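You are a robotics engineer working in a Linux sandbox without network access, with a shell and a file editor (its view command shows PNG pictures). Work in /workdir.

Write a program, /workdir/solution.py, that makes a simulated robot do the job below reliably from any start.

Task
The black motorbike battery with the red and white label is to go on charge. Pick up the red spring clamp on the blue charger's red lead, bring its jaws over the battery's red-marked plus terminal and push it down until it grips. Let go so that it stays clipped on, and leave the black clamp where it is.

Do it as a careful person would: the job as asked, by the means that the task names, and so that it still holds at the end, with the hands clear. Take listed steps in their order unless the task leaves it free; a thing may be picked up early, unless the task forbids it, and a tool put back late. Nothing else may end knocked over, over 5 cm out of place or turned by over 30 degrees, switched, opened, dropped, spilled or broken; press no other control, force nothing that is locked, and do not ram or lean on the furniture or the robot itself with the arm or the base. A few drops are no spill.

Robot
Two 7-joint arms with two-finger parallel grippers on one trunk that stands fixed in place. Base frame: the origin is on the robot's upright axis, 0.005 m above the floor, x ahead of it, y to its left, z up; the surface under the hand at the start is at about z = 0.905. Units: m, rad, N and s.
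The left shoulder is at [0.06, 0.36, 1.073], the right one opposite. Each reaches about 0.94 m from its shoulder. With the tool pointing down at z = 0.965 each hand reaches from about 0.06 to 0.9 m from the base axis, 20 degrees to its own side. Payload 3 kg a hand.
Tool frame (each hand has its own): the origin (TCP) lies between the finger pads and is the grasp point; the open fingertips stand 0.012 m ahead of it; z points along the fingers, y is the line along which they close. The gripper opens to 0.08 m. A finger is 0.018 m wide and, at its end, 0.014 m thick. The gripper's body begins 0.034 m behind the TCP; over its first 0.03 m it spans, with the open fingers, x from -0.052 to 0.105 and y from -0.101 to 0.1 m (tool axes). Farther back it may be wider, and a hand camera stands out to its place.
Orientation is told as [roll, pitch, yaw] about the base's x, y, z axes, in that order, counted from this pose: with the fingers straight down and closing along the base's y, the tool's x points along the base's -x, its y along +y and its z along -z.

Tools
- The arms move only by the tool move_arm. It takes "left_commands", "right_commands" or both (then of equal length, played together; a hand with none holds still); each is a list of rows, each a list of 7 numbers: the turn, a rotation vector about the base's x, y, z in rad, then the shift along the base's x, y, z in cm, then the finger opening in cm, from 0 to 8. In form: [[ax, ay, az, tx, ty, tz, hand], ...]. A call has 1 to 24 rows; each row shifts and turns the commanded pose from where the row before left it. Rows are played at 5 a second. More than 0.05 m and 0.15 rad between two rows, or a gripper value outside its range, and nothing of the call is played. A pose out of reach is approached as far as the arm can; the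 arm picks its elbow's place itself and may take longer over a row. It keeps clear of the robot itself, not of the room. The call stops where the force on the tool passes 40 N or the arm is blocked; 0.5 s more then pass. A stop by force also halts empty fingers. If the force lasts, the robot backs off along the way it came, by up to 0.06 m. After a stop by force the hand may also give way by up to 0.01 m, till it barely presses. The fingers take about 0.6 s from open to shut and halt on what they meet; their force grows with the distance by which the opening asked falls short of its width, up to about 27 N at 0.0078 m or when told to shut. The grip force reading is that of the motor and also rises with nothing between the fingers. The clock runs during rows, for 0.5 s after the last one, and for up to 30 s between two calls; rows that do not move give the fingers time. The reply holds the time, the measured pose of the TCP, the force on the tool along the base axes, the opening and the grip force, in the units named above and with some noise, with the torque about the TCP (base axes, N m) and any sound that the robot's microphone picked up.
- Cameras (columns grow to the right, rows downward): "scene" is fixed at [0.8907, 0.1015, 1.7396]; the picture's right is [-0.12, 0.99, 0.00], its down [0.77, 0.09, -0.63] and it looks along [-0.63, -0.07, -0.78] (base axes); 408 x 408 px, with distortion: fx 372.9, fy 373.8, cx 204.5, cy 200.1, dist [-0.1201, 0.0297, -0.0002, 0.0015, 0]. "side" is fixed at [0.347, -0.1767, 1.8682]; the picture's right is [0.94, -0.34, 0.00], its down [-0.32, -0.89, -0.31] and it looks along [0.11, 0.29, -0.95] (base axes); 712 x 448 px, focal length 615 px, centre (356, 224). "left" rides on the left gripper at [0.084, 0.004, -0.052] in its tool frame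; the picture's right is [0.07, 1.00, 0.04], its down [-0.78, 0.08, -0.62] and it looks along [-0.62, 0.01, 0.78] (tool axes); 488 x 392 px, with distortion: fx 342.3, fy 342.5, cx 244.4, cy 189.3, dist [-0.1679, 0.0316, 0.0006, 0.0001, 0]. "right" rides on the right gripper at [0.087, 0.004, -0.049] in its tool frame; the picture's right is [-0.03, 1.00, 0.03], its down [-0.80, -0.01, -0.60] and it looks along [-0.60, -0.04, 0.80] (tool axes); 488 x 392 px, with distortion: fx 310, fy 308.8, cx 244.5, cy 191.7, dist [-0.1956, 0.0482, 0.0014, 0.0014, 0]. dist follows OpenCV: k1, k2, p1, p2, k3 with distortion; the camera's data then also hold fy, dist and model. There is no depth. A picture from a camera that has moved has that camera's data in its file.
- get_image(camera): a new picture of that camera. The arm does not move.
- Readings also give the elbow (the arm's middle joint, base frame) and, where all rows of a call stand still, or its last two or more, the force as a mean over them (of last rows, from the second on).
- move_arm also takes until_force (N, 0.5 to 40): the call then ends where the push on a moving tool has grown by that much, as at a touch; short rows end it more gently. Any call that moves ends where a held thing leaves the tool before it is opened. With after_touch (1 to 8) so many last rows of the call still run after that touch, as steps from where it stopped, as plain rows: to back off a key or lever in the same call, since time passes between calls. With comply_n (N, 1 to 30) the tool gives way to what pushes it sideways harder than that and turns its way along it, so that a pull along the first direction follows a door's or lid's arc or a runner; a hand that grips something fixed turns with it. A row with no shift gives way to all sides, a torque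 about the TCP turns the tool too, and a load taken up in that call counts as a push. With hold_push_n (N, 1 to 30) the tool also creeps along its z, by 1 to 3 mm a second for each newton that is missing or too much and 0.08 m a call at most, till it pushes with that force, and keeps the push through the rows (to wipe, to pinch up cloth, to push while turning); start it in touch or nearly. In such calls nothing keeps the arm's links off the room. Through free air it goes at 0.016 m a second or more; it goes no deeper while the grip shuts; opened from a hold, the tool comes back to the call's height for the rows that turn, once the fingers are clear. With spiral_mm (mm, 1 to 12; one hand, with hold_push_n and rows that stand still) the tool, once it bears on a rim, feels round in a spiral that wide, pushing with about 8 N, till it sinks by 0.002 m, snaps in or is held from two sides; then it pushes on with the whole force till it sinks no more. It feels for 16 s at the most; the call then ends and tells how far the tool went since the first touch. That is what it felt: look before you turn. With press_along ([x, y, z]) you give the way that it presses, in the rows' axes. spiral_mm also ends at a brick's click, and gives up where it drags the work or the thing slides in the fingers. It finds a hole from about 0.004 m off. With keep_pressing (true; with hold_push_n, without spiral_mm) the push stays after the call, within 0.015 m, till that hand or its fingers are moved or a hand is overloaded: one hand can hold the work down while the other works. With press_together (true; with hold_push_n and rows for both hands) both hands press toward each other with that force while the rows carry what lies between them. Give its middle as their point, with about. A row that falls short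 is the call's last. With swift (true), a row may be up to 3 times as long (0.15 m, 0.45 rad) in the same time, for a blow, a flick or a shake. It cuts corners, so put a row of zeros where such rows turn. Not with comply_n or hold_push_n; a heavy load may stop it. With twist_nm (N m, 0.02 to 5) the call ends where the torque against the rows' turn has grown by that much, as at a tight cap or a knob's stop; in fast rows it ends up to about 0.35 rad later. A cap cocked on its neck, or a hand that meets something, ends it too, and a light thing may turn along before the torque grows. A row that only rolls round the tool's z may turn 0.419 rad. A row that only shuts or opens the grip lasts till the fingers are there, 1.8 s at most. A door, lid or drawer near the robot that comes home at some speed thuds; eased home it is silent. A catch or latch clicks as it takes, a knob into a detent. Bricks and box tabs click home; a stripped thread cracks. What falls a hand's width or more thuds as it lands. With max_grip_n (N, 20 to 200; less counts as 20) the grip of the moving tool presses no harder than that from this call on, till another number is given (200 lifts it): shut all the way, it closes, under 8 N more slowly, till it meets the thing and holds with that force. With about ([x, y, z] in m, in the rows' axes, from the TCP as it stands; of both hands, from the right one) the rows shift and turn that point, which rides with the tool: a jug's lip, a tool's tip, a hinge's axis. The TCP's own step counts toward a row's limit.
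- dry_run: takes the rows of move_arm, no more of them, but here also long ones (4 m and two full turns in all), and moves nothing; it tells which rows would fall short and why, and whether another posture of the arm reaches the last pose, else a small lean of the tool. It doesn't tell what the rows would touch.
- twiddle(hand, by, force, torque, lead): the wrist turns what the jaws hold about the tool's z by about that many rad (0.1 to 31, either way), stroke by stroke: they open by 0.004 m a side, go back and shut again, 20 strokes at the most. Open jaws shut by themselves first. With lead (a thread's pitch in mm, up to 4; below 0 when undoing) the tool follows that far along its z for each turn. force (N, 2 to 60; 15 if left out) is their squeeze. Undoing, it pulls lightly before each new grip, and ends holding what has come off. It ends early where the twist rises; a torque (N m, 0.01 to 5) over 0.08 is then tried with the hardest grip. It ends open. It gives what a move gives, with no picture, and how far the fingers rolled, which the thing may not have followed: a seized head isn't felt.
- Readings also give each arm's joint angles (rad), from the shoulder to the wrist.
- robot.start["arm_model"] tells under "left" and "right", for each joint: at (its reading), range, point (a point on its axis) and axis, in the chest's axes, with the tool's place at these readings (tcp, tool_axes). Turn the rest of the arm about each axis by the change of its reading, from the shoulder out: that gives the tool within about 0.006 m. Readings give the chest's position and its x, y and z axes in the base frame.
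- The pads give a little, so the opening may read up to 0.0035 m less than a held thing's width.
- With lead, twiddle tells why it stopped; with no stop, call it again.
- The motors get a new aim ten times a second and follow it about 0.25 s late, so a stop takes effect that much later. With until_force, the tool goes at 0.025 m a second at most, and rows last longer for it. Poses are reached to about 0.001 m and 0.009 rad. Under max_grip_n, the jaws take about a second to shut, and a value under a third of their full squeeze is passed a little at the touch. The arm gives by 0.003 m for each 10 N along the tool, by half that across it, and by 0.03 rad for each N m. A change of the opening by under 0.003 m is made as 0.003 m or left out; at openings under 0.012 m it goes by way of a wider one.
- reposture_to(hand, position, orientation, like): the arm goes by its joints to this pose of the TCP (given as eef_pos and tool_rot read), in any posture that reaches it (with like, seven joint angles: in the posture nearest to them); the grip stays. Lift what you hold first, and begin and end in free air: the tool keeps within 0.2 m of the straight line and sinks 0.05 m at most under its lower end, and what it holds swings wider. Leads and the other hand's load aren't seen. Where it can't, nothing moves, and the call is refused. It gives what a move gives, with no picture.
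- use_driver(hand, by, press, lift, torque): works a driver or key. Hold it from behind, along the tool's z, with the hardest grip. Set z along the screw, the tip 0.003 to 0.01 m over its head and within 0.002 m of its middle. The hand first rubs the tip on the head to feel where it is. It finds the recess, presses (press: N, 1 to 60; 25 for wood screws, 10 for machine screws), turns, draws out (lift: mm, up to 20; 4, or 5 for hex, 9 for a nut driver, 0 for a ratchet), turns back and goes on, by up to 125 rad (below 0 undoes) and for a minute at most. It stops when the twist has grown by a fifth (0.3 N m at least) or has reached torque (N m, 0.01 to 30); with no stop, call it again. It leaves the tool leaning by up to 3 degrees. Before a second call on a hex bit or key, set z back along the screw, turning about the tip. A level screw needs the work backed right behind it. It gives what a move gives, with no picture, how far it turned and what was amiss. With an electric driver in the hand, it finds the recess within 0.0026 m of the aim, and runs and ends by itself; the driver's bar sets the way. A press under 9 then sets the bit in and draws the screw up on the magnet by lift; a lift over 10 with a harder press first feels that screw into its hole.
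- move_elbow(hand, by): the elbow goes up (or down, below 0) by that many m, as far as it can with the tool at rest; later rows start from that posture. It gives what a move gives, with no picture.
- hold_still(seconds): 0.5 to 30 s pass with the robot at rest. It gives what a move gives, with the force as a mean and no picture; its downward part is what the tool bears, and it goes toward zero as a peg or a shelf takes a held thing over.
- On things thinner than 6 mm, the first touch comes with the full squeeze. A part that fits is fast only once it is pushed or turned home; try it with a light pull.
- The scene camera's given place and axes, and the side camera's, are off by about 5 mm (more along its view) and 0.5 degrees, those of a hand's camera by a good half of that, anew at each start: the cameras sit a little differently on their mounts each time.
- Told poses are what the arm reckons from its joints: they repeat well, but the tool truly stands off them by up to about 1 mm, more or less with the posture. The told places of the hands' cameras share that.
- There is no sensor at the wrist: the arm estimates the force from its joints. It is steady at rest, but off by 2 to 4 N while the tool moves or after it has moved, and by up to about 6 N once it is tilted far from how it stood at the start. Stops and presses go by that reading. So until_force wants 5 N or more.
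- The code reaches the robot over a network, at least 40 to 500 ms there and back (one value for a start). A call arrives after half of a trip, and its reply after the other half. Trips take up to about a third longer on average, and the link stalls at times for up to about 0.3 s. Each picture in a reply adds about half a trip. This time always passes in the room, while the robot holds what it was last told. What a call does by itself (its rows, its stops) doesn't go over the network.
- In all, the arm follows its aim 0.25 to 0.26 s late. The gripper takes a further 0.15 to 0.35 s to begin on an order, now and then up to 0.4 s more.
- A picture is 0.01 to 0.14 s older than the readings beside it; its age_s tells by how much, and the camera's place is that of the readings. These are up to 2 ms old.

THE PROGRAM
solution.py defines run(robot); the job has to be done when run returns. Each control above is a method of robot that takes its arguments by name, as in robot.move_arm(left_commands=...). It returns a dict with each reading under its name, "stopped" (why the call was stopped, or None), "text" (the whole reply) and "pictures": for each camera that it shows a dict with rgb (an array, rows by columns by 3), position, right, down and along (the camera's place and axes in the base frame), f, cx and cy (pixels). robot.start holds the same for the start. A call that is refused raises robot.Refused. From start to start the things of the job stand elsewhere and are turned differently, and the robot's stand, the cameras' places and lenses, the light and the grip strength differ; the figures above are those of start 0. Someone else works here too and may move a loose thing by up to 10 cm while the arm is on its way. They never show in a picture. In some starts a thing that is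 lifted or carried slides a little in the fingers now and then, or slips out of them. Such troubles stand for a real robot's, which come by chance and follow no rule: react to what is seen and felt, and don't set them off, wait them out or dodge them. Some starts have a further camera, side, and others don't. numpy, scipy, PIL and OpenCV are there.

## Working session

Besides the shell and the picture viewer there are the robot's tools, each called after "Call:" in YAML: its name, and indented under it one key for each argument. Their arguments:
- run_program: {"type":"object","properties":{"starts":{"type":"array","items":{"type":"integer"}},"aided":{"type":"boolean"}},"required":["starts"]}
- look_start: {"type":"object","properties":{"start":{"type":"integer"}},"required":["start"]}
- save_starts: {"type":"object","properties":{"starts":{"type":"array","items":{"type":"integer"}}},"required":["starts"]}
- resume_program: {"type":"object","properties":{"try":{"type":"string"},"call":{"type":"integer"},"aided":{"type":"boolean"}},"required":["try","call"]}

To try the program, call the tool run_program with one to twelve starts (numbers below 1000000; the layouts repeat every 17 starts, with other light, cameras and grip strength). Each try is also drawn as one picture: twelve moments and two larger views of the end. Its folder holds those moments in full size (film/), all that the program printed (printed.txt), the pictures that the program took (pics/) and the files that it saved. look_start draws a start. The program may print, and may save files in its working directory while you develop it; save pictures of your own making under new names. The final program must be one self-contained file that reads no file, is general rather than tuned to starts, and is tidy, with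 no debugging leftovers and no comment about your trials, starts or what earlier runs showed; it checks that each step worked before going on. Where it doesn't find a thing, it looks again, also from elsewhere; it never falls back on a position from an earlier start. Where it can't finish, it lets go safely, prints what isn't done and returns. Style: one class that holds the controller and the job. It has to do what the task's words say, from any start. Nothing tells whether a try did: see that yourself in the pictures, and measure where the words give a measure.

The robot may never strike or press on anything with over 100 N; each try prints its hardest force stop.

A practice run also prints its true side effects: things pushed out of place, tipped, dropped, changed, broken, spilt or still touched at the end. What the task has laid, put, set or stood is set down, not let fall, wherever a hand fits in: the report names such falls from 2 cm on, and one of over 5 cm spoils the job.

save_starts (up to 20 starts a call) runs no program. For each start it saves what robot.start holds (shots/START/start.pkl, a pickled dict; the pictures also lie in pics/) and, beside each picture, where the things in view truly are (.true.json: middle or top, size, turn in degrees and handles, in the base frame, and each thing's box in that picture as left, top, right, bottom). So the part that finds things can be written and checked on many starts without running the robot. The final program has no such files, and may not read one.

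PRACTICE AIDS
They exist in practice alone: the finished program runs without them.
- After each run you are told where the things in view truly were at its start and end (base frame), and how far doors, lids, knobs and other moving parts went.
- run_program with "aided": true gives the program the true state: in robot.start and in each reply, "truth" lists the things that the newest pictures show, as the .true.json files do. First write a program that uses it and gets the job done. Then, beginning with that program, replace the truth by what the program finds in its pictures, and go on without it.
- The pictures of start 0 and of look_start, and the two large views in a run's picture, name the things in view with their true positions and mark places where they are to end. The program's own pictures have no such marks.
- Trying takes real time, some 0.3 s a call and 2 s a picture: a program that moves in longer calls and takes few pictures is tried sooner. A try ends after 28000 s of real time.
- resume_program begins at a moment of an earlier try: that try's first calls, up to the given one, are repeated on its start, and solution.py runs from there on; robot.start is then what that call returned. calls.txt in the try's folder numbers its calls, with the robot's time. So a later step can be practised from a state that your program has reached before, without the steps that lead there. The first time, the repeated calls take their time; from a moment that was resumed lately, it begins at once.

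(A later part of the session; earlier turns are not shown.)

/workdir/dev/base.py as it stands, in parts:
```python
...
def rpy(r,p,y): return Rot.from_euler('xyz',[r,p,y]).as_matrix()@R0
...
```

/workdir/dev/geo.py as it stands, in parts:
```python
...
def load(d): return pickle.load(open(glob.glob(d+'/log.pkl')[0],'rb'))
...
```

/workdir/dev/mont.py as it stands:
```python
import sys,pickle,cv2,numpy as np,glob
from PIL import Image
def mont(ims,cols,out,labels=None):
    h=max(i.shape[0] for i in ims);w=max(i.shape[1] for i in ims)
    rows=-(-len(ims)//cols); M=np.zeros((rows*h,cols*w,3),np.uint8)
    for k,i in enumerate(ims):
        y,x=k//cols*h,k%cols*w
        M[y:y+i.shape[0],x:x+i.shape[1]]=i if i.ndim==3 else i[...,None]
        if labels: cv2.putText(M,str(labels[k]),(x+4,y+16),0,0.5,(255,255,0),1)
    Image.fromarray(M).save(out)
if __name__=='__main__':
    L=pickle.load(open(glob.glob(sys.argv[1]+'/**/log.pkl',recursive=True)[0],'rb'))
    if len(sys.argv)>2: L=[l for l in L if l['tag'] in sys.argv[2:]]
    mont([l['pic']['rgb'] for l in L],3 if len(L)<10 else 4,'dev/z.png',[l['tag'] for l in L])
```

View /workdir/dev/z.png

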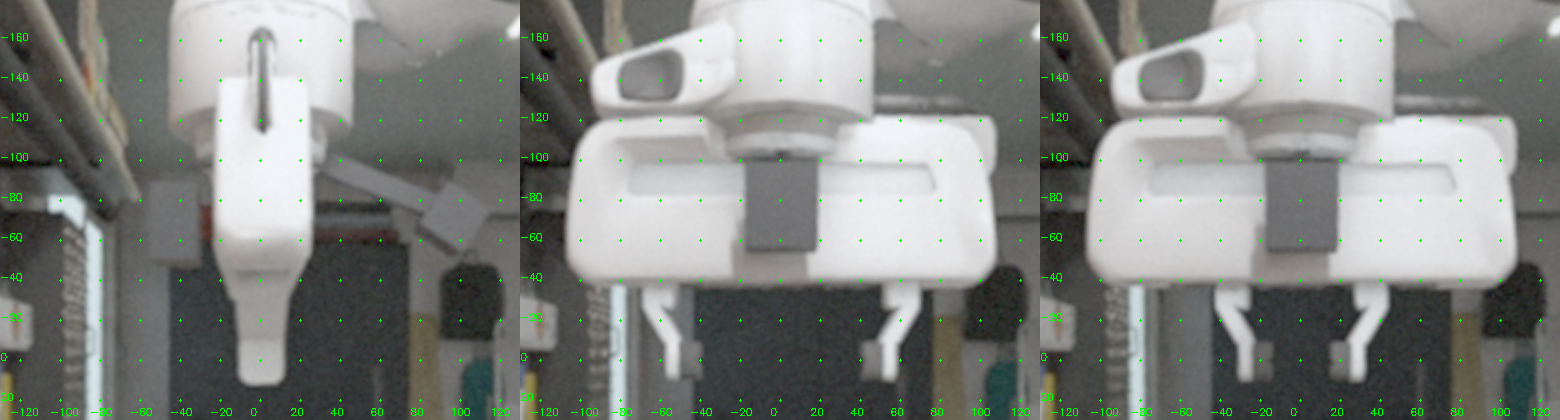

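Call:
save_starts:
  starts: [17,34,51,68,20,37,23,40,57,26,43,18,35,1000,1001,1002,1003,1004,1005,1006]

```text
shots/17: start.pkl, pics/000_scene.true.json, pics/000_right.true.json, pics/000_left.true.json, pics/000_side.true.json
shots/34: start.pkl, pics/000_scene.true.json, pics/000_right.true.json, pics/000_left.true.json, pics/000_side.true.json
shots/51: start.pkl, pics/000_scene.true.json, pics/000_right.true.json, pics/000_left.true.json, pics/000_side.true.json
shots/68: start.pkl, pics/000_scene.true.json, pics/000_right.true.json, pics/000_left.true.json, pics/000_side.true.json
shots/20: start.pkl, pics/000_scene.true.json, pics/000_right.true.json, pics/000_left.true.json, pics/000_side.true.json
shots/37: start.pkl, pics/000_scene.true.json, pics/000_right.true.json, pics/000_left.true.json, pics/000_side.true.json
shots/23: start.pkl, pics/000_scene.true.json, pics/000_right.true.json, pics/000_left.true.json, pics/000_side.true.json
shots/40: start.pkl, pics/000_scene.true.json, pics/000_right.true.json, pics/000_left.true.json, pics/000_side.true.json
shots/57: start.pkl, pics/000_scene.true.json, pics/000_right.true.json, pics/000_left.true.json, pics/000_side.true.json
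shots/26: start.pkl, pics/000_scene.true.json, pics/000_right.true.json, pics/000_left.true.json, pics/000_side.true.json
shots/43: start.pkl, pics/000_scene.true.json, pics/000_right.true.json, pics/000_left.true.json, pics/000_side.true.json
shots/18: start.pkl, pics/000_scene.true.json, pics/000_right.true.json, pics/000_left.true.json, pics/000_side.true.json
shots/35: start.pkl, pics/000_scene.true.json, pics/000_right.true.json, pics/000_left.true.json, pics/000_side.true.json
shots/1000: start.pkl, pics/000_scene.true.json, pics/000_right.true.json, pics/000_left.true.json, pics/000_side.true.json
shots/1001: start.pkl, pics/000_scene.true.json, pics/000_right.true.json, pics/000_left.true.json, pics/000_side.true.json
shots/1002: start.pkl, pics/000_scene.true.json, pics/000_right.true.json, pics/000_left.true.json, pics/000_side.true.json
shots/1003: start.pkl, pics/000_scene.true.json, pics/000_right.true.json, pics/000_left.true.json, pics/000_side.true.json
shots/1004: start.pkl, pics/000_scene.true.json, pics/000_right.true.json, pics/000_left.true.json, pics/000_side.true.json
shots/1005: start.pkl, pics/000_scene.true.json, pics/000_right.true.json, pics/000_left.true.json, pics/000_side.true.json
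shots/1006: start.pkl, pics/000_scene.true.json, pics/000_right.true.json, pics/000_left.true.json, pics/000_side.true.json
```

```bash
cd /workdir && cat > dev/ov2.py <<'E'
import pickle,json,numpy as np,glob,os
from base import rpy
for s in sorted([int(x) for x in os.listdir('shots')],key=lambda s:(s%17,s)):
    d=pickle.load(open(f'shots/{s}/start.pkl','rb'));P=d['pictures']
    t={x['name']:x for f in glob.glob(f'shots/{s}/pics/*.true.json') for x in json.load(open(f))['things']}
    o=[]
    for h in('right',):
        R=rpy(*d[h+'_tool_rot']);p=P[h]
        c=R.T@(p['position']-d[h+'_eef_pos']);a=R.T@p['along']
        q=np.array([p['right'],p['down'],p['along']])@(np.array(d[h+'_eef_pos'])-p['position'])
        o.append(((c*1000).round().astype(int).tolist(),round(np.degrees(np.arctan2(-a[0],a[2]))),round(p['f']),'tcp row',round(p['cy']+p['f']*q[1]/q[2])))
    print(s%17,s,'side' in P,*[(t[n]['centre'],t[n]['yaw']) if n in t else None for n in('motorbike battery','red charging clamp')],*o[0])
    if 'battery charger' in t and s<3: print(t['battery charger'])
T={}
for f in glob.glob('shots/*/pics/*.true.json'):
    for x in json.load(open(f))['things']:
        if 'size' in x and x['centre'][2]<1.3: T[x['name']]=x['size']
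print(T)
E
python3 dev/ov2.py
```

```text
0 0 True ([0.491, 0.099, 0.967], 108.0) ([0.584, -0.053, 0.937], -88.0) [86, 4, -49] 37 310 tcp row 327
0 17 True ([0.491, 0.099, 0.976], 108.0) ([0.584, -0.054, 0.946], -88.0) [84, 2, -48] 35 318 tcp row 352
0 34 True ([0.491, 0.099, 0.981], 108.0) ([0.584, -0.053, 0.951], -88.0) [84, -4, -48] 34 327 tcp row 343
0 51 True ([0.491, 0.099, 0.974], 108.0) ([0.584, -0.053, 0.945], -88.0) [87, -2, -52] 36 324 tcp row 333
0 68 True ([0.491, 0.099, 0.974], 108.0) ([0.584, -0.053, 0.945], -88.0) [88, 5, -53] 39 332 tcp row 316
0 1003 True ([0.491, 0.099, 0.969], 108.0) ([0.584, -0.053, 0.94], -88.0) [94, 0, -54] 34 332 tcp row 363
1 1 True ([0.616, 0.024, 0.978], -44.0) ([0.637, -0.137, 0.948], -97.0) [84, -1, -51] 31 299 tcp row 357
1 18 True ([0.616, 0.024, 0.968], -44.0) ([0.637, -0.137, 0.939], -97.0) [90, -4, -49] 38 294 tcp row 317
1 35 True ([0.616, 0.024, 0.974], -44.0) ([0.637, -0.137, 0.944], -97.0) [84, -1, -48] 29 366 tcp row 401
1 1004 True ([0.616, 0.024, 0.964], -44.0) ([0.637, -0.137, 0.934], -97.0) [88, -4, -49] 38 314 tcp row 335
2 2 True ([0.371, -0.05, 0.967], -114.0) ([0.598, -0.128, 0.937], -97.0) [90, 5, -48] 31 339 tcp row 409
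2 1005 True ([0.371, -0.05, 0.982], -114.0) ([0.598, -0.128, 0.952], -97.0) [88, 3, -53] 34 320 tcp row 342
3 3 True ([0.434, -0.035, 0.973], 1.0) None [90, -2, -50] 36 340 tcp row 356
3 20 True ([0.434, -0.035, 0.972], 1.0) ([0.573, -0.07, 0.942], -89.0) [88, 5, -51] 37 343 tcp row 351
3 37 True ([0.434, -0.035, 0.981], 1.0) ([0.573, -0.07, 0.951], -89.0) [86, -3, -53] 31 334 tcp row 361
3 1006 True ([0.434, -0.035, 0.975], 1.0) ([0.573, -0.07, 0.945], -89.0) [88, -3, -53] 38 297 tcp row 308
4 4 True ([0.455, -0.012, 0.966], -144.0) ([0.646, -0.119, 0.937], -95.0) [90, 4, -51] 33 290 tcp row 352
5 5 True ([0.455, 0.086, 0.973], 151.0) ([0.606, -0.07, 0.944], -90.0) [89, 4, -51] 31 284 tcp row 356
6 6 True ([0.683, 0.027, 0.973], 133.0) ([0.643, -0.12, 0.944], -91.0) [84, 0, -50] 33 325 tcp row 363
6 23 True ([0.683, 0.027, 0.97], 133.0) ([0.643, -0.12, 0.94], -91.0) [92, -4, -53] 33 327 tcp row 373
6 40 True ([0.683, 0.027, 0.981], 133.0) ([0.643, -0.12, 0.952], -91.0) [92, 4, -52] 31 336 tcp row 376
6 57 True ([0.683, 0.027, 0.969], 133.0) ([0.643, -0.12, 0.94], -91.0) [91, 4, -53] 34 338 tcp row 371
7 7 True ([0.401, 0.073, 0.975], -169.0) ([0.586, -0.069, 0.945], -88.0) [83, -3, -48] 34 349 tcp row 367
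8 8 True ([0.499, 0.114, 0.964], -99.0) ([0.673, -0.072, 0.934], -84.0) [90, 2, -48] 36 306 tcp row 346
9 9 True ([0.649, 0.065, 0.976], -167.0) ([0.677, -0.092, 0.946], -86.0) [84, 2, -52] 33 340 tcp row 364
9 26 True ([0.749, 0.073, 0.973], -167.0) None [92, 4, -50] 35 343 tcp row 362
9 43 True ([0.749, 0.073, 0.967], -167.0) None [86, -3, -48] 29 300 tcp row 382
10 10 True ([0.414, 0.134, 0.97], -40.0) ([0.644, -0.063, 0.941], -87.0) [93, 2, -54] 34 322 tcp row 354
11 11 True ([0.495, 0.066, 0.963], 101.0) ([0.67, -0.047, 0.933], -84.0) [91, -2, -54] 38 305 tcp row 314
12 12 True ([0.415, 0.022, 0.966], 58.0) ([0.602, -0.102, 0.936], -92.0) [90, -4, -49] 31 286 tcp row 369
13 13 True ([0.442, -0.002, 0.971], 118.0) ([0.648, -0.061, 0.941], -90.0) [89, 5, -49] 39 313 tcp row 322
14 14 True ([0.575, 0.104, 0.982], -72.0) ([0.676, -0.074, 0.952], -95.0) [91, 4, -50] 34 303 tcp row 357
14 1000 True ([0.575, 0.104, 0.98], -72.0) ([0.676, -0.074, 0.951], -95.0) [85, -1, -48] 33 332 tcp row 362
15 15 True ([0.405, 0.066, 0.967], 0.0) ([0.634, -0.062, 0.938], -85.0) [94, -5, -53] 36 307 tcp row 336
15 1001 True ([0.405, 0.066, 0.979], 0.0) ([0.634, -0.062, 0.949], -85.0) [84, 3, -48] 38 346 tcp row 340
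16 16 True ([0.533, 0.16, 0.972], -97.0) ([0.634, -0.049, 0.942], -89.0) [84, 1, -51] 37 361 tcp row 346
16 1002 True ([0.533, 0.16, 0.963], -97.0) ([0.634, -0.049, 0.934], -89.0) [84, 0, -49] 31 375 tcp row 398
{'motorbike battery': [0.153, 0.09, 0.124], 'M6 x 20 bolt': [0.024, 0.01, 0.011], 'open parts bin': [0.135, 0.115, 0.05], 'black charging clamp': [0.022, 0.032, 0.065], 'battery pack': [0.072, 0.11, 0.058], 'ring terminal': [0.024, 0.012, 0.007], 'tail light bulb': [0.024, 0.024, 0.047], 'used spark plug': [0.02, 0.017, 0.081], 'fuse': [0.019, 0.02, 0.005], 'new spark plug': [0.02, 0.017, 0.081], 'spark plug stand': [0.17, 0.05, 0.038], 'red charging clamp': [0.022, 0.032, 0.065], 'sooty spark plug': [0.02, 0.017, 0.081], 'tool pack charger': [0.2, 0.15, 0.062], 'bit case': [0.062, 0.26, 0.284], 'battery charger': [0.24, 0.139, 0.194]}
```

```bash
cd /workdir && mkdir -p src && cat > src/10_head.py <<'E'
"""Clip the charger's red clamp onto the plus terminal of the motorbike battery.

Poses are 4 x 4 matrices in the base frame; lengths are in metres.
"""
from itertools import product
from types import SimpleNamespace

import cv2
import numpy as np
from scipy import ndimage
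from scipy.optimize import least_squares
from scipy.spatial import cKDTree
from scipy.spatial.transform import Rotation

# The battery's frame: origin in the middle of the lid, x toward the plus end, z up.
BATTERY_BOX = np.array([[-0.0765, -0.045, -0.110], [0.0765, 0.045, 0.0]])
MARK_X = {"plus": 0.030, "minus": -0.030}
MARK_BARS = {"plus": [(0.014, 0.003), (0.003, 0.014)], "minus": [(0.014, 0.007)]}
POST_TOP = np.array([0.055, 0.0, 0.014])

# The clamp's frame: origin under the jaws, z toward the handles, x along their spread.
CLAMP_BOX = np.array([[-0.016, -0.011, 0.0], [0.016, 0.011, 0.065]])
CLAMP_MIDDLE = np.array([0.0, 0.0, 0.04])

UP = np.array([0.0, 0.0, 1.0])
TOOL_DOWN = np.diag([-1.0, 1.0, -1.0])
SIDE = {"left": 1.0, "right": -1.0}
UPPER_ARM, FOREARM, WRIST_BACK, WRIST_ASIDE = 0.326, 0.392, 0.207, 0.088

ROUGH_BENCH_Z = 0.91    # only aims the first looks; the bench's height is then measured
TRAVEL_HEIGHT = 0.16    # of the lowest point of hand and load over the bench
SURVEY_HEIGHT = 0.38    # of the TCP over the bench
TOUCH_N = 7.0
PRESS_N = 32.0


# ---------------------------------------------------------------- geometry

def pose(position=(0, 0, 0), axes=np.eye(3)):
    matrix = np.eye(4)
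    matrix[:3, :3], matrix[:3, 3] = axes, position
    return matrix


def turn(vector):
    return Rotation.from_rotvec(vector).as_matrix()


def shifted(frame, shift):
    return pose(shift) @ frame


def to_base(frame, points):
    return np.asarray(points) @ frame[:3, :3].T + frame[:3, 3]


def to_local(frame, points):
    return (np.asarray(points) - frame[:3, 3]) @ frame[:3, :3]


def unit(vector):
    return vector / (np.linalg.norm(vector, axis=-1, keepdims=True) + 1e-12)


def turn_between(first, second):
    """The rotation vector that takes the axes of one pose to those of another."""
    return Rotation.from_matrix(second[:3, :3] @ first[:3, :3].T).as_rotvec()


def apart(first, second):
    """Distance and angle between two poses."""
    return (np.linalg.norm(second[:3, 3] - first[:3, 3]),
            np.linalg.norm(turn_between(first, second)))


def swing(start, end):
    """The shortest rotation vector from one unit vector to another."""
    axis = np.cross(start, end)
    return unit(axis) * np.arctan2(np.linalg.norm(axis), start @ end)


def grid(*ticks):
    return np.stack(np.meshgrid(*ticks, indexing="ij"), axis=-1)


def corners(box):
    return grid(*np.transpose(box)).reshape(-1, 3)


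def box_distance(points, box):
    """Signed distance of points from a box that is given by its low and high corner."""
    beyond = np.maximum(box[0] - points, points - box[1])
    return np.linalg.norm(np.maximum(beyond, 0), axis=-1) + np.minimum(beyond.max(axis=-1), 0)


def finger_boxes(gap):
    """Tips and roots of the two fingers in the tool's frame."""
    boxes = [[[-0.010, gap / 2, -0.012], [0.010, gap / 2 + 0.016, 0.012]],
             [[-0.012, gap / 2, -0.040], [0.012, gap / 2 + 0.028, -0.010]]]
    return [np.sort(np.multiply(box, [1, side, 1]), axis=0) for box in boxes for side in (1, -1)]

E
cat > dev/collect.py <<'E'

import pickle,sys
class Col:
    def __init__(self, robot):
        self.robot=robot; self.state=dict(robot.start); self.hand='right'
        self.aim={h:self.tool(h) for h in SIDE}; self.opening={h:0.08 for h in SIDE}; self.log=[]
        self.shoulder={h:np.add(robot.start['chest position'],robot.start['arm_model'][h]['point'][0]) for h in SIDE}
        self.eye={h:to_local(self.tool(h),robot.start['pictures'][h]['position']) for h in SIDE}
        self.T={}; self.note(robot.start)
    def note(self,rep):
        self.state.update(rep)
        for t in rep.get('truth',[]): self.T[t['name']]=t
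    def tool(self,h=None):
        h=h or self.hand
        return pose(self.state[h+'_eef_pos'],Rotation.from_euler('xyz',self.state[h+'_tool_rot']).as_matrix()@TOOL_DOWN)
    def rows(self,a,b,step,h):
        d,ang=apart(a,b); n=int(max(1,np.ceil(d/step),np.ceil(ang/0.12)))
        return [[*map(float,turn_between(a,b)/n),*map(float,(b-a)[:3,3]*100/n),self.opening[h]*100]]*n
    def move(self,goal,step=0.04,h=None,**kw):
        h=h or self.hand; rows=self.rows(self.aim[h],goal,step,h)
        for i in range(0,len(rows),24):
            rep=self.robot.move_arm(**{h+'_commands':rows[i:i+24]},**kw); self.note(rep)
            if rep['stopped']: self.aim[h]=self.tool(h); print('STOP',rep['stopped'][:90],rep.get('heard')); return rep
        self.aim[h]=goal
        if apart(goal,self.tool(h))[0]>.003: print('short',apart(goal,self.tool(h)))
        return rep
    def snap(self,tag):
        rep=self.robot.get_image(camera=self.hand); self.note(rep)
        self.log.append(dict(tag=tag,cam=self.hand,pic=rep['pictures'][self.hand],truth=list(self.T.values()),st={k:v for k,v in self.state.items() if k not in('pictures','truth','arm_model')}))
    def viewpoint(self,target,axes,z):
        d=axes@[-np.sin(.43),0,np.cos(.43)]; e=axes@self.eye[self.hand]
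        return pose(target+d*(z+e[2]-target[2])/d[2]-e,axes)
    def boxes(self,gap):
        e=self.eye[self.hand]
        return finger_boxes(gap)+[np.array(b) for b in ([[-.032,-.104,-.12],[.032,.104,-.034]],[[-.055,-.02,-.092],[-.03,.02,-.045]],e+[[-.012,-.025,-.04],[.032,.025,.006]],[[-.05,-.095,-.3],[.05,.095,-.11]])]
    def reach(self,t):
        p=to_base(t,[0,0,-WRIST_BACK]); d=self.shoulder[self.hand]+[0,0,.15]-p; z=t[:3,2]
        return np.linalg.norm(p+WRIST_ASIDE*unit(d-z*(d@z))-self.shoulder[self.hand])
    def things(self):
        b=self.T['motorbike battery'];c=self.T['red charging clamp']
        print('t',self.state['time_s'],b['centre'],b['yaw'],c['centre'],c['yaw'],c['tilt'],'gap',self.state['right_finger_gap'],self.state['right_gripper_force'])
        return pose([*b['centre'][:2],b['foot_top_z'][0]+.11],turn(UP*np.radians(b['yaw']))),pose([*c['centre'][:2],c['foot_top_z'][0]],turn(UP*np.radians(c['yaw']+90))),c['tilt']
    def run(self):
        self.move(pose([.4,.58,1.28],TOOL_DOWN),h='left')
        for i,(dx,dy) in enumerate([(.06,-.09),(-.07,-.07),(-.07,.09),(.06,.07)]):
            self.move(self.viewpoint(np.array([.54+dx,dy,.91]),TOOL_DOWN,.91+SURVEY_HEIGHT)); self.snap(f'survey{i}')
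        wantB=int(self.state['left_elbow'][0]*1e4+self.eye['right'][0]*1e4)%3==0
        for k in range(4):
            B,C,tilt=self.things(); z0=B[2,3]-.11
            if tilt>5: return
            pts=to_base(B,grid(np.linspace(-.0765,.0765,16),np.linspace(-.045,.045,10),np.linspace(-.1,.005,8)).reshape(-1,3))
            best=[]
            for q,pitch in product((0,1),(0,-.26,-.5)):
                g=pose([0,0,.045],turn(UP*q*np.pi/2)@turn([0,pitch,0])@TOOL_DOWN); t=C@g; w=(.022,.032)[q]+.022
                cl=min(box_distance(to_local(t,pts),b).min() for b in self.boxes(w))
                r=max(self.reach(shifted(t,UP*.16)),self.reach(pose(to_base(B,POST_TOP)+UP*.09,t[:3,:3])))
                best.append(((max(0,.02-cl)*100)**2*2+abs(pitch)*(1+q*3)+(q!=wantB)*.3+(max(0,r-.685)*100)**2,q,pitch,cl,r,w,g))
            best.sort(key=lambda b:b[0]); print(best[0][:5]); w,g=best[0][5:]; t=C@g
            self.opening['right']=w
            if k==0:
                r=self.robot.dry_run(right_commands=self.rows(self.aim['right'],t,1,'right')+[[0,0,0,40,0,20,4]]); print({a:b for a,b in r.items() if a not in('truth',)})
                r=self.robot.dry_run(right_commands=self.rows(self.aim['right'],t,1,'right')); print({a:b for a,b in r.items() if a not in('truth',)})
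            ok=True
            for tag,sh,kw in (('above',UP*.128+t[:3,1]*.04,{}),('hover',UP*.06,dict(until_force=7)),('pre',UP*0,dict(until_force=7))):
                if tag=='hover': self.move(shifted(t,UP*.128))
                rep=self.move(shifted(t,sh),step=.02 if kw else .04,**kw); self.snap(tag)
                if rep['stopped'] or apart(self.things()[1],C)[0]>.003: ok=False; break
            if ok:
                self.opening['right']=0; self.move(t); self.snap('held'); self.things()
                rep=self.move(shifted(t,UP*.16),step=.015); self.snap('lifted'); B=self.things()[0]
                ok=not rep['stopped']
            if ok:
                for i,s in enumerate((-1,1)):
                    rep=self.move(shifted(self.viewpoint(B[:3,3],t[:3,:3],z0+.215),s*.035*t[:3,1]),step=.02); self.snap(f'bat{i}'); B=self.things()[0]
                    if rep['stopped']: ok=False; break
            if ok: break
            self.opening['right']=.06; p=self.aim['right'].copy(); p[2,3]=z0+.25; self.move(p); self.snap('again')
        P=pose(to_base(B,POST_TOP)+UP*.045,t[:3,:3])
        self.move(shifted(P,UP*.04),step=.02)
        self.move(shifted(P,UP*.010),step=.01); self.snap('over'); self.things()
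        self.move(shifted(P,-UP*.012),step=.0015,until_force=6); self.snap('touch'); self.things(); print('post',P[:3,3].round(4),self.state['right_eef_pos'])
        rep=self.move(shifted(self.aim['right'],-UP*.0285),step=.0012,until_force=32); print(rep.get('heard'),rep['right_wrist_force']); self.snap('pressed'); self.things()
        a=self.aim['right']
        for d in (0,.0015,.0025,0):
            rep=self.move(shifted(a,UP*d)); print('pull',d,rep.get('heard'),rep['right_wrist_force'],rep['right_eef_pos'])
        self.opening['right']=w; self.move(a)
        self.move(shifted(a,UP*.07),step=.02); self.snap('end'); self.things()
def run(robot):
    sys.stdout=open('out.txt','w'); c=Col(robot)
    try: c.run()
    finally: pickle.dump(c.log,open('log.pkl','wb')); sys.stdout.close(); sys.stdout=sys.__stdout__
E
cat src/10_head.py dev/collect.py > solution.py; python3 -c "import solution"
```

```text
(no output)
```

Call:
run_program:
  starts: [26,6]
  aided: true

```text
start 26: the program ran to its end; ended at 75 s after 61 calls; force stops 0; side effects: none; picture: runs/009_start26/film.png
truly, at the start (base frame, m): motorbike battery middle [0.749, 0.073, 0.973], turned -167.0 degrees; tail light bulb middle [0.688, 0.188, 0.934], turned -69.0 degrees; black charging clamp middle [0.756, 0.185, 0.943], turned -86.0 degrees; fuse middle [0.704, 0.26, 0.913], turned -132.0 degrees; used spark plug middle [0.688, 0.406, 0.959], turned -86.0 degrees; battery pack middle [0.737, -0.311, 0.94], turned -27.0 degrees; new spark plug middle [0.685, 0.445, 0.959], turned -86.0 degrees; battery pack middle [0.774, -0.18, 0.94], turned -90.0 degrees; spark plug stand middle [0.687, 0.425, 0.93], turned -86.0 degrees; spark test button middle [0.774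, 0.367, 0.947], slid to -0.0 (shut 0.0, open 0.005)
truly, at the end (base frame, m): motorbike battery middle [0.749, 0.073, 0.973], turned -167.0 degrees; tail light bulb middle [0.688, 0.188, 0.934], turned -69.0 degrees; black charging clamp middle [0.756, 0.185, 0.943], turned -86.0 degrees; red charging clamp middle [0.776, -0.084, 0.943], turned -86.0 degrees; fuse middle [0.704, 0.26, 0.913], turned -132.0 degrees; battery pack middle [0.774, -0.18, 0.94], turned -90.0 degrees; black charging lead middle [0.908, 0.165, 0.914]; charger voltage dial middle [0.971, 0.036, 0.971], turned to 0.0 degrees (shut 0.0, open 60.0); battery charger switch middle [0.977, -0.039, 1.003], turned to -0.0 degrees (shut 0.0, open 50.0); red charging lead middle [0.924, -0.059, 0.914]; spark test button middle [0.774, 0.367, 0.947], slid to -0.0 (shut 0.0, open 0.005); battery charger middle [1.037, 0.051, 1.007], turned -86.0 degrees; used spark plug middle [0.688, 0.406, 0.959], turned -86.0 degrees; tester switch middle [0.98, -0.194, 0.981], turned to -0.0 degrees (shut 0.0, open 50.0); socket middle [0.491, 0.751, 0.926], turned -86.0 degrees; spark plug stand middle [0.687, 0.425, 0.93], turned -86.0 degrees
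truly, parts that move: spark test button slides from 0 (shut) to 5 (open) mm: -0 at the start, -0 to -0 on the way, -0 at the end; battery charger switch turns from 0 (shut) to 50 (open) degrees: -0 at the start, -0 to -0 on the way, -0 at the end; tester switch turns from 0 (shut) to 50 (open) degrees: -0 at the start, -0 to -0 on the way, -0 at the end; charger voltage dial turns from 0 (shut) to 60 (open) degrees: 0 at the start, 0 to 0 on the way, 0 at the end; spanner drawer slides from 0 (shut) to 416 (open) mm: 0 at the start, 0 to 0 on the way, 0 at the end; 5 a fuses drawer slides from 0 (shut) to 112 (open) mm: 0 at the start, 0 to 0 on the way, 0 at the end

start 6: the program ran to its end; ended at 52 s after 40 calls; force stops 0; side effects: clamp red tipped; picture: runs/009_start6/film.png
truly, at the start (base frame, m): motorbike battery middle [0.683, 0.027, 0.973], turned 133.0 degrees; tail light bulb middle [0.553, 0.177, 0.935], turned -149.0 degrees; black charging clamp middle [0.646, 0.15, 0.944], turned -91.0 degrees; battery pack middle [0.632, -0.214, 0.94], turned -95.0 degrees; battery pack middle [0.593, -0.326, 0.94], turned -106.0 degrees; fuse middle [0.591, 0.245, 0.914], turned -122.0 degrees; red charging clamp middle [0.643, -0.12, 0.944], turned -91.0 degrees; used spark plug middle [0.598, 0.376, 0.96], turned -91.0 degrees; spark test button middle [0.68, 0.33, 0.947], slid to -0.0 (shut 0.0, open 0.005); new spark plug middle [0.598, 0.416, 0.96], turned -91.0 degrees; spark plug stand middle [0.598, 0.396, 0.93], turned -91.0 degrees; tester switch middle [0.836, -0.247, 0.982], turned to -0.0 degrees (shut 0.0, open 50.0); sooty spark plug middle [0.599, 0.456, 0.96], turned -91.0 degrees; black charging lead middle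 [0.796, 0.117, 0.915]; battery charger switch middle [0.847, -0.092, 1.004], turned to -0.0 degrees (shut 0.0, open 50.0); plug blast button middle [0.681, 0.46, 0.951], slid to -0.0 (shut 0.0, open 0.005)
truly, at the end (base frame, m): motorbike battery middle [0.683, 0.027, 0.973], turned 133.0 degrees; red charging clamp middle [0.629, -0.014, 1.004], turned 98.0 degrees; black charging clamp middle [0.646, 0.15, 0.944], turned -91.0 degrees; tail light bulb middle [0.553, 0.177, 0.935], turned -149.0 degrees; red charging lead middle [0.781, -0.066, 0.958]; charger voltage dial middle [0.848, -0.017, 0.971], turned to 0.0 degrees (shut 0.0, open 60.0); black charging lead middle [0.796, 0.117, 0.915]; battery charger switch middle [0.847, -0.092, 1.004], turned to -0.0 degrees (shut 0.0, open 50.0); fuse middle [0.591, 0.245, 0.914], turned -122.0 degrees; battery charger middle [0.915, -0.007, 1.008], turned -91.0 degrees; battery pack middle [0.632, -0.214, 0.94], turned -95.0 degrees; spark test button middle [0.68, 0.33, 0.947], slid to -0.0 (shut 0.0, open 0.005); used spark plug middle [0.598, 0.376, 0.96], turned -91.0 degrees; tester switch middle [0.836, -0.247, 0.982], turned to -0.0 degrees (shut 0.0, open 50.0); sooty spark plug middle [0.599, 0.456, 0.96], turned -91.0 degrees; spark plug stand middle [0.598, 0.396, 0.93], turned -91.0 degrees
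truly, parts that move: spark test button slides from 0 (shut) to 5 (open) mm: -0 at the start, -0 to -0 on the way, -0 at the end; tester switch turns from 0 (shut) to 50 (open) degrees: -0 at the start, -0 to -0 on the way, -0 at the end; battery charger switch turns from 0 (shut) to 50 (open) degrees: -0 at the start, -0 to -0 on the way, -0 at the end; plug blast button slides from 0 (shut) to 5 (open) mm: -0 at the start, -0 to -0 on the way, -0 at the end; charger voltage dial turns from 0 (shut) to 60 (open) degrees: 0 at the start, 0 to 0 on the way, 0 at the end; spanner drawer slides from 0 (shut) to 416 (open) mm: 0 at the start, 0 to 0 on the way, 0 at the end
```

```bash
cd /workdir; for d in runs/008*; do echo $d; cut -c1-900 $d/out.txt; done
```

```text
runs/008*cut: 'runs/008*/out.txt': No such file or directory
```

```bash
cd /workdir && head -14 runs/009_start26/out.txt | cut -c1-900; echo; cut -c1-500 runs/009_start6/out.txt | uniq -f2; python3 dev/mont.py runs/009_start6 survey0 survey2 above hover held lifted bat0 bat1 again
```

```text
t 9.6 [0.749, 0.073, 0.973] -167.0 [0.776, -0.084, 0.943] -86.0 0 gap 0.08 0.0
(np.float64(2.383814942417522), 1, -0.5, np.float64(0.08466305763784492), np.float64(0.6911952799970423))
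{'stopped': None, 'text': 'right hand would fall short: row 16 (row 16: the arm is stretched; short by 0.381 m and 0.0 rad; no clear posture reaches the last pose from here)', 'right hand would fall short': 'row 16 (row 16: the arm is stretched; short by 0.381 m and 0.0 rad; no clear posture reaches the last pose from here)', 'pictures': {}}
{'stopped': None, 'text': 'every row is in reach', 'every row is in reach': '', 'pictures': {}}
t 13.5 [0.749, 0.073, 0.973] -167.0 [0.776, -0.084, 0.943] -86.0 0 gap 0.0539 0.1
t 18.6 [0.749, 0.073, 0.973] -167.0 [0.776, -0.084, 0.943] -86.0 0 gap 0.0539 0.1
STOP stopped in row 3 (right hand): the force on the tool changed by as much as was asked; the  None
t 24.0 [0.749, 0.073, 0.973] -167.0 [0.776, -0.084, 0.943] -86.0 0 gap 0.0601 0.1
(np.float64(2.383814942417522), 1, -0.5, np.float64(0.08466305763784492), np.float64(0.6911952799970423))
t 26.1 [0.749, 0.073, 0.973] -167.0 [0.776, -0.084, 0.943] -86.0 0 gap 0.0539 0.1
t 30.4 [0.749, 0.073, 0.973] -167.0 [0.776, -0.084, 0.943] -86.0 0 gap 0.0539 0.0
STOP stopped in row 3 (right hand): the force on the tool changed by as much as was asked; the  None
t 34.8 [0.749, 0.073, 0.973] -167.0 [0.776, -0.084, 0.943] -86.0 0 gap 0.0601 0.0
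(np.float64(2.383814942417522), 1, -0.5, np.float64(0.08466305763784492), np.float64(0.6911952799970423))

t 10.2 [0.683, 0.027, 0.973] 133.0 [0.643, -0.12, 0.944] -91.0 0 gap 0.0799 0.0
(np.float64(0.3579822720877592), 1, 0, np.float64(0.02938658604891916), np.float64(0.6874079508318851))
{'stopped': None, 'text': 'right hand would fall short: row 14 (row 14: the arm is stretched; short by 0.262 m and 0.0 rad; no clear posture reaches the last pose from here)', 'right hand would fall short': 'row 14 (row 14: the arm is stretched; short by 0.262 m and 0.0 rad; no clear posture reaches the last pose from here)', 'pictures': {}}
{'stopped': None, 'text': 'every row is in reach', 'every row is in reach': '', 'pictures': {}}
t 14.3 [0.683, 0.027, 0.973] 133.0 [0.643, -0.12, 0.944] -91.0 0 gap 0.054 0.0
t 19.4 [0.683, 0.027, 0.973] 133.0 [0.643, -0.12, 0.944] -91.0 0 gap 0.054 0.1
t 22.9 [0.683, 0.027, 0.973] 133.0 [0.643, -0.12, 0.944] -91.0 0 gap 0.054 0.2
t 25.1 [0.683, 0.027, 0.973] 133.0 [0.644, -0.12, 0.944] -91.0 0 gap 0.0318 32.7
t 28.4 [0.683, 0.027, 0.973] 133.0 [0.644, -0.12, 1.104] -91.0 0 gap 0.0318 33.2
short (np.float64(0.013831364949384604), np.float64(0.004914855526937237))
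t 31.6 [0.683, 0.027, 0.973] 133.0 [0.713, 0.028, 1.112] -91.0 0 gap 0.0318 32.6
short (np.float64(0.013493423416279042), np.float64(0.0044917557571177175))
t 33.5 [0.683, 0.027, 0.973] 133.0 [0.643, 0.029, 1.112] -91.0 0 gap 0.0318 32.9
short (np.float64(0.01302735277666173), np.float64(0.0044917557571177175))
t 36.5 [0.683, 0.027, 0.973] 133.0 [0.64, 0.056, 1.076] -91.0 0 gap 0.0318 33.0
STOP stopped in row 9 (right hand): the force on the tool changed by as much as was asked; the  None
t 39.3 [0.683, 0.027, 0.973] 133.0 [0.64, 0.056, 1.068] -91.0 0 gap 0.0318 32.6
post [0.6455 0.0672 1.08  ] [0.6398, 0.0554, 1.0807]
STOP stopped in row 18 (right hand): the force on the tool changed by as much as was asked; the None
None [1.0, -0.7, 2.6]
t 44.2 [0.683, 0.027, 0.973] 133.0 [0.641, 0.055, 1.068] -91.0 0 gap 0.0318 33.0
pull 0 None [0.8, -0.6, 1.4] [0.6402, 0.055, 1.0805]
pull 0.0015 None [0.5, -0.5, 1.1] [0.6402, 0.0549, 1.0812]
pull 0.0025 None [0.9, 0.0, 0.9] [0.6404, 0.055, 1.0821]
pull 0 None [1.7, 0.2, 1.6] [0.64, 0.0551, 1.0804]
t 51.1 [0.683, 0.027, 0.973] 133.0 [0.629, -0.014, 1.004] 98.0 157 gap 0.054 0.0
```

View /workdir/dev/z.png

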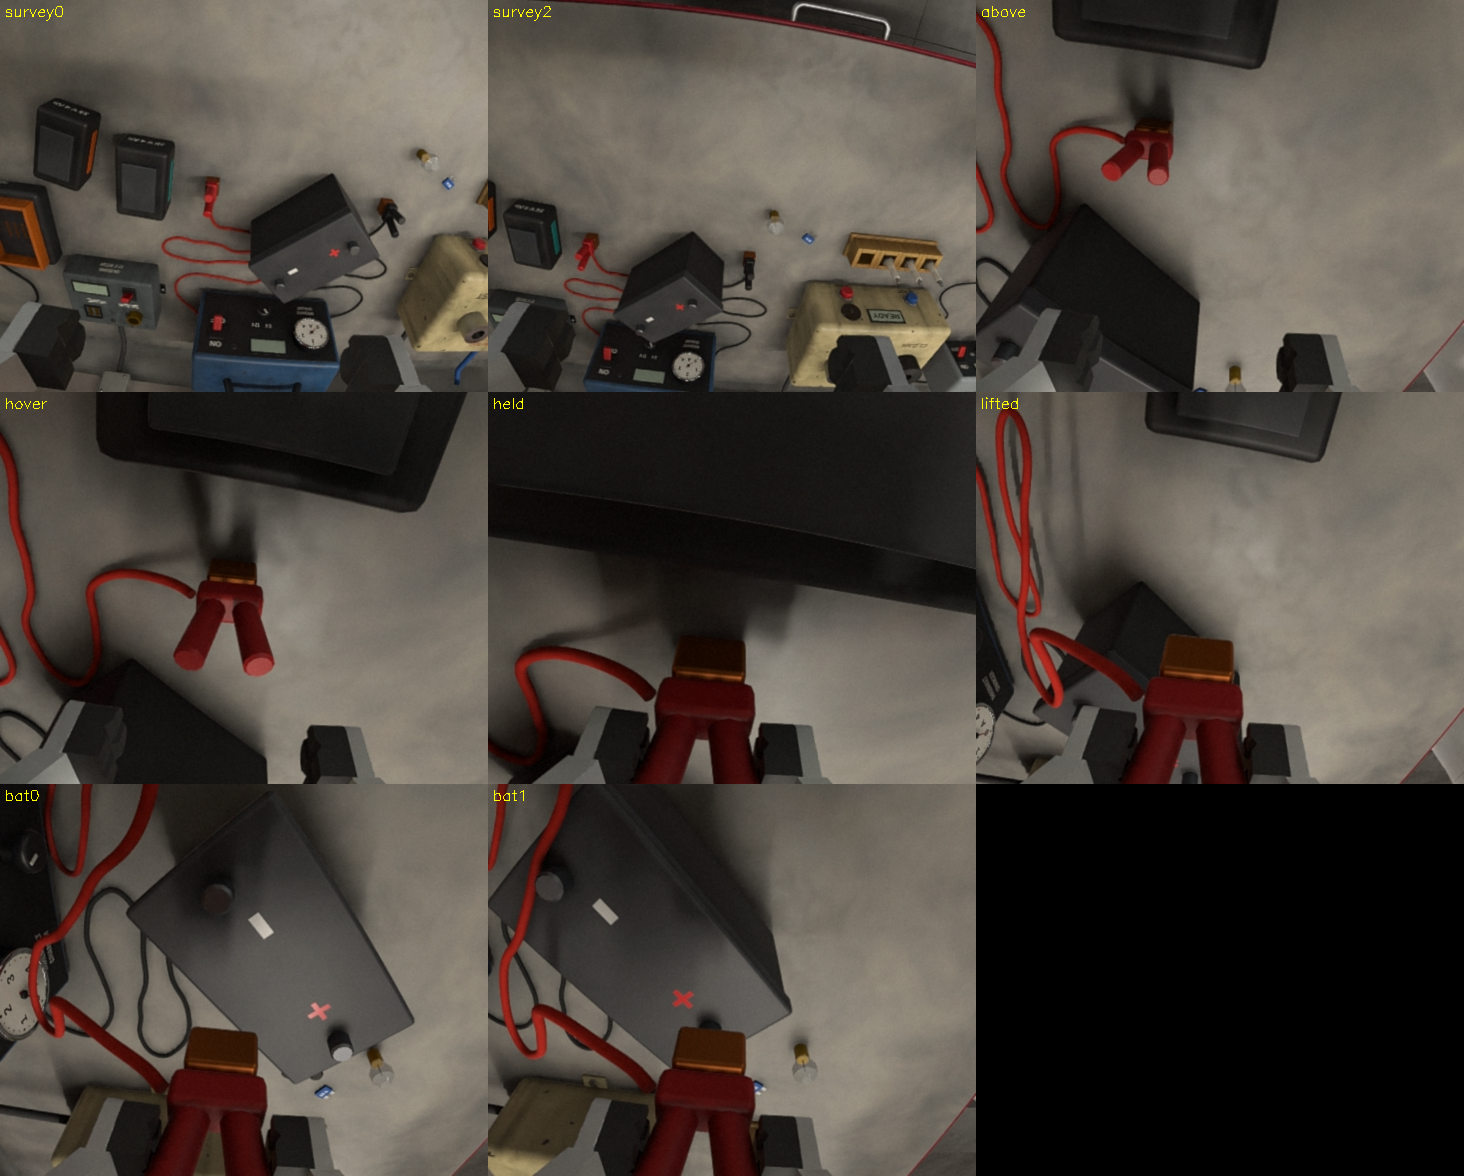

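```bash
cd /workdir && python3 - <<'E'
s=open('dev/collect.py').read()
s=s.replace("if apart(goal,self.tool(h))[0]>.003: print('short',apart(goal,self.tool(h)))","if apart(goal,self.tool(h))[0]>.003: print('short',apart(goal,self.tool(h)),[l for l in rep['text'].splitlines() if not l.startswith(('left_','right_','chest','time'))]); self.aim[h]=self.tool(h)")
s=s.replace("for t in rep.get('truth',[]): self.T[t['name']]=t","for t in rep.get('truth',[]): self.T[t['name']+(str(t['yaw']) if t['name']=='battery pack' else '')]=t")
s=s.replace("            best=[]\n","""            for p in self.T.values():
                if p['name']=='battery pack': pts=np.vstack([pts,to_base(pose(p['centre'],turn(UP*np.radians(p['yaw']))),grid(np.linspace(-.036,.036,8),np.linspace(-.055,.055,12),[0,.029]).reshape(-1,3))])
            best=[]
""")
a=s.index("            if k==0:"); z=s.index("            ok=True")
s=s[:a]+s[z:]
s=s.replace("(max(0,r-.685)*100)**2,q","(max(0,r-.685)*100)**2+99*(cl<.004),q").replace("(0,-.26,-.5)","(0,-.26,-.5,.26)").replace("product((0,1),","product((0,1,-1),").replace("(.022,.032)[q]","(.022,.032)[abs(q)]").replace("(1+q*3)","(1+abs(q)*3)+50*(q<0)")
open('dev/collect.py','w').write(s)
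E
cat src/10_head.py dev/collect.py > solution.py; python3 -c "import solution"
```

```text
(no output)
```

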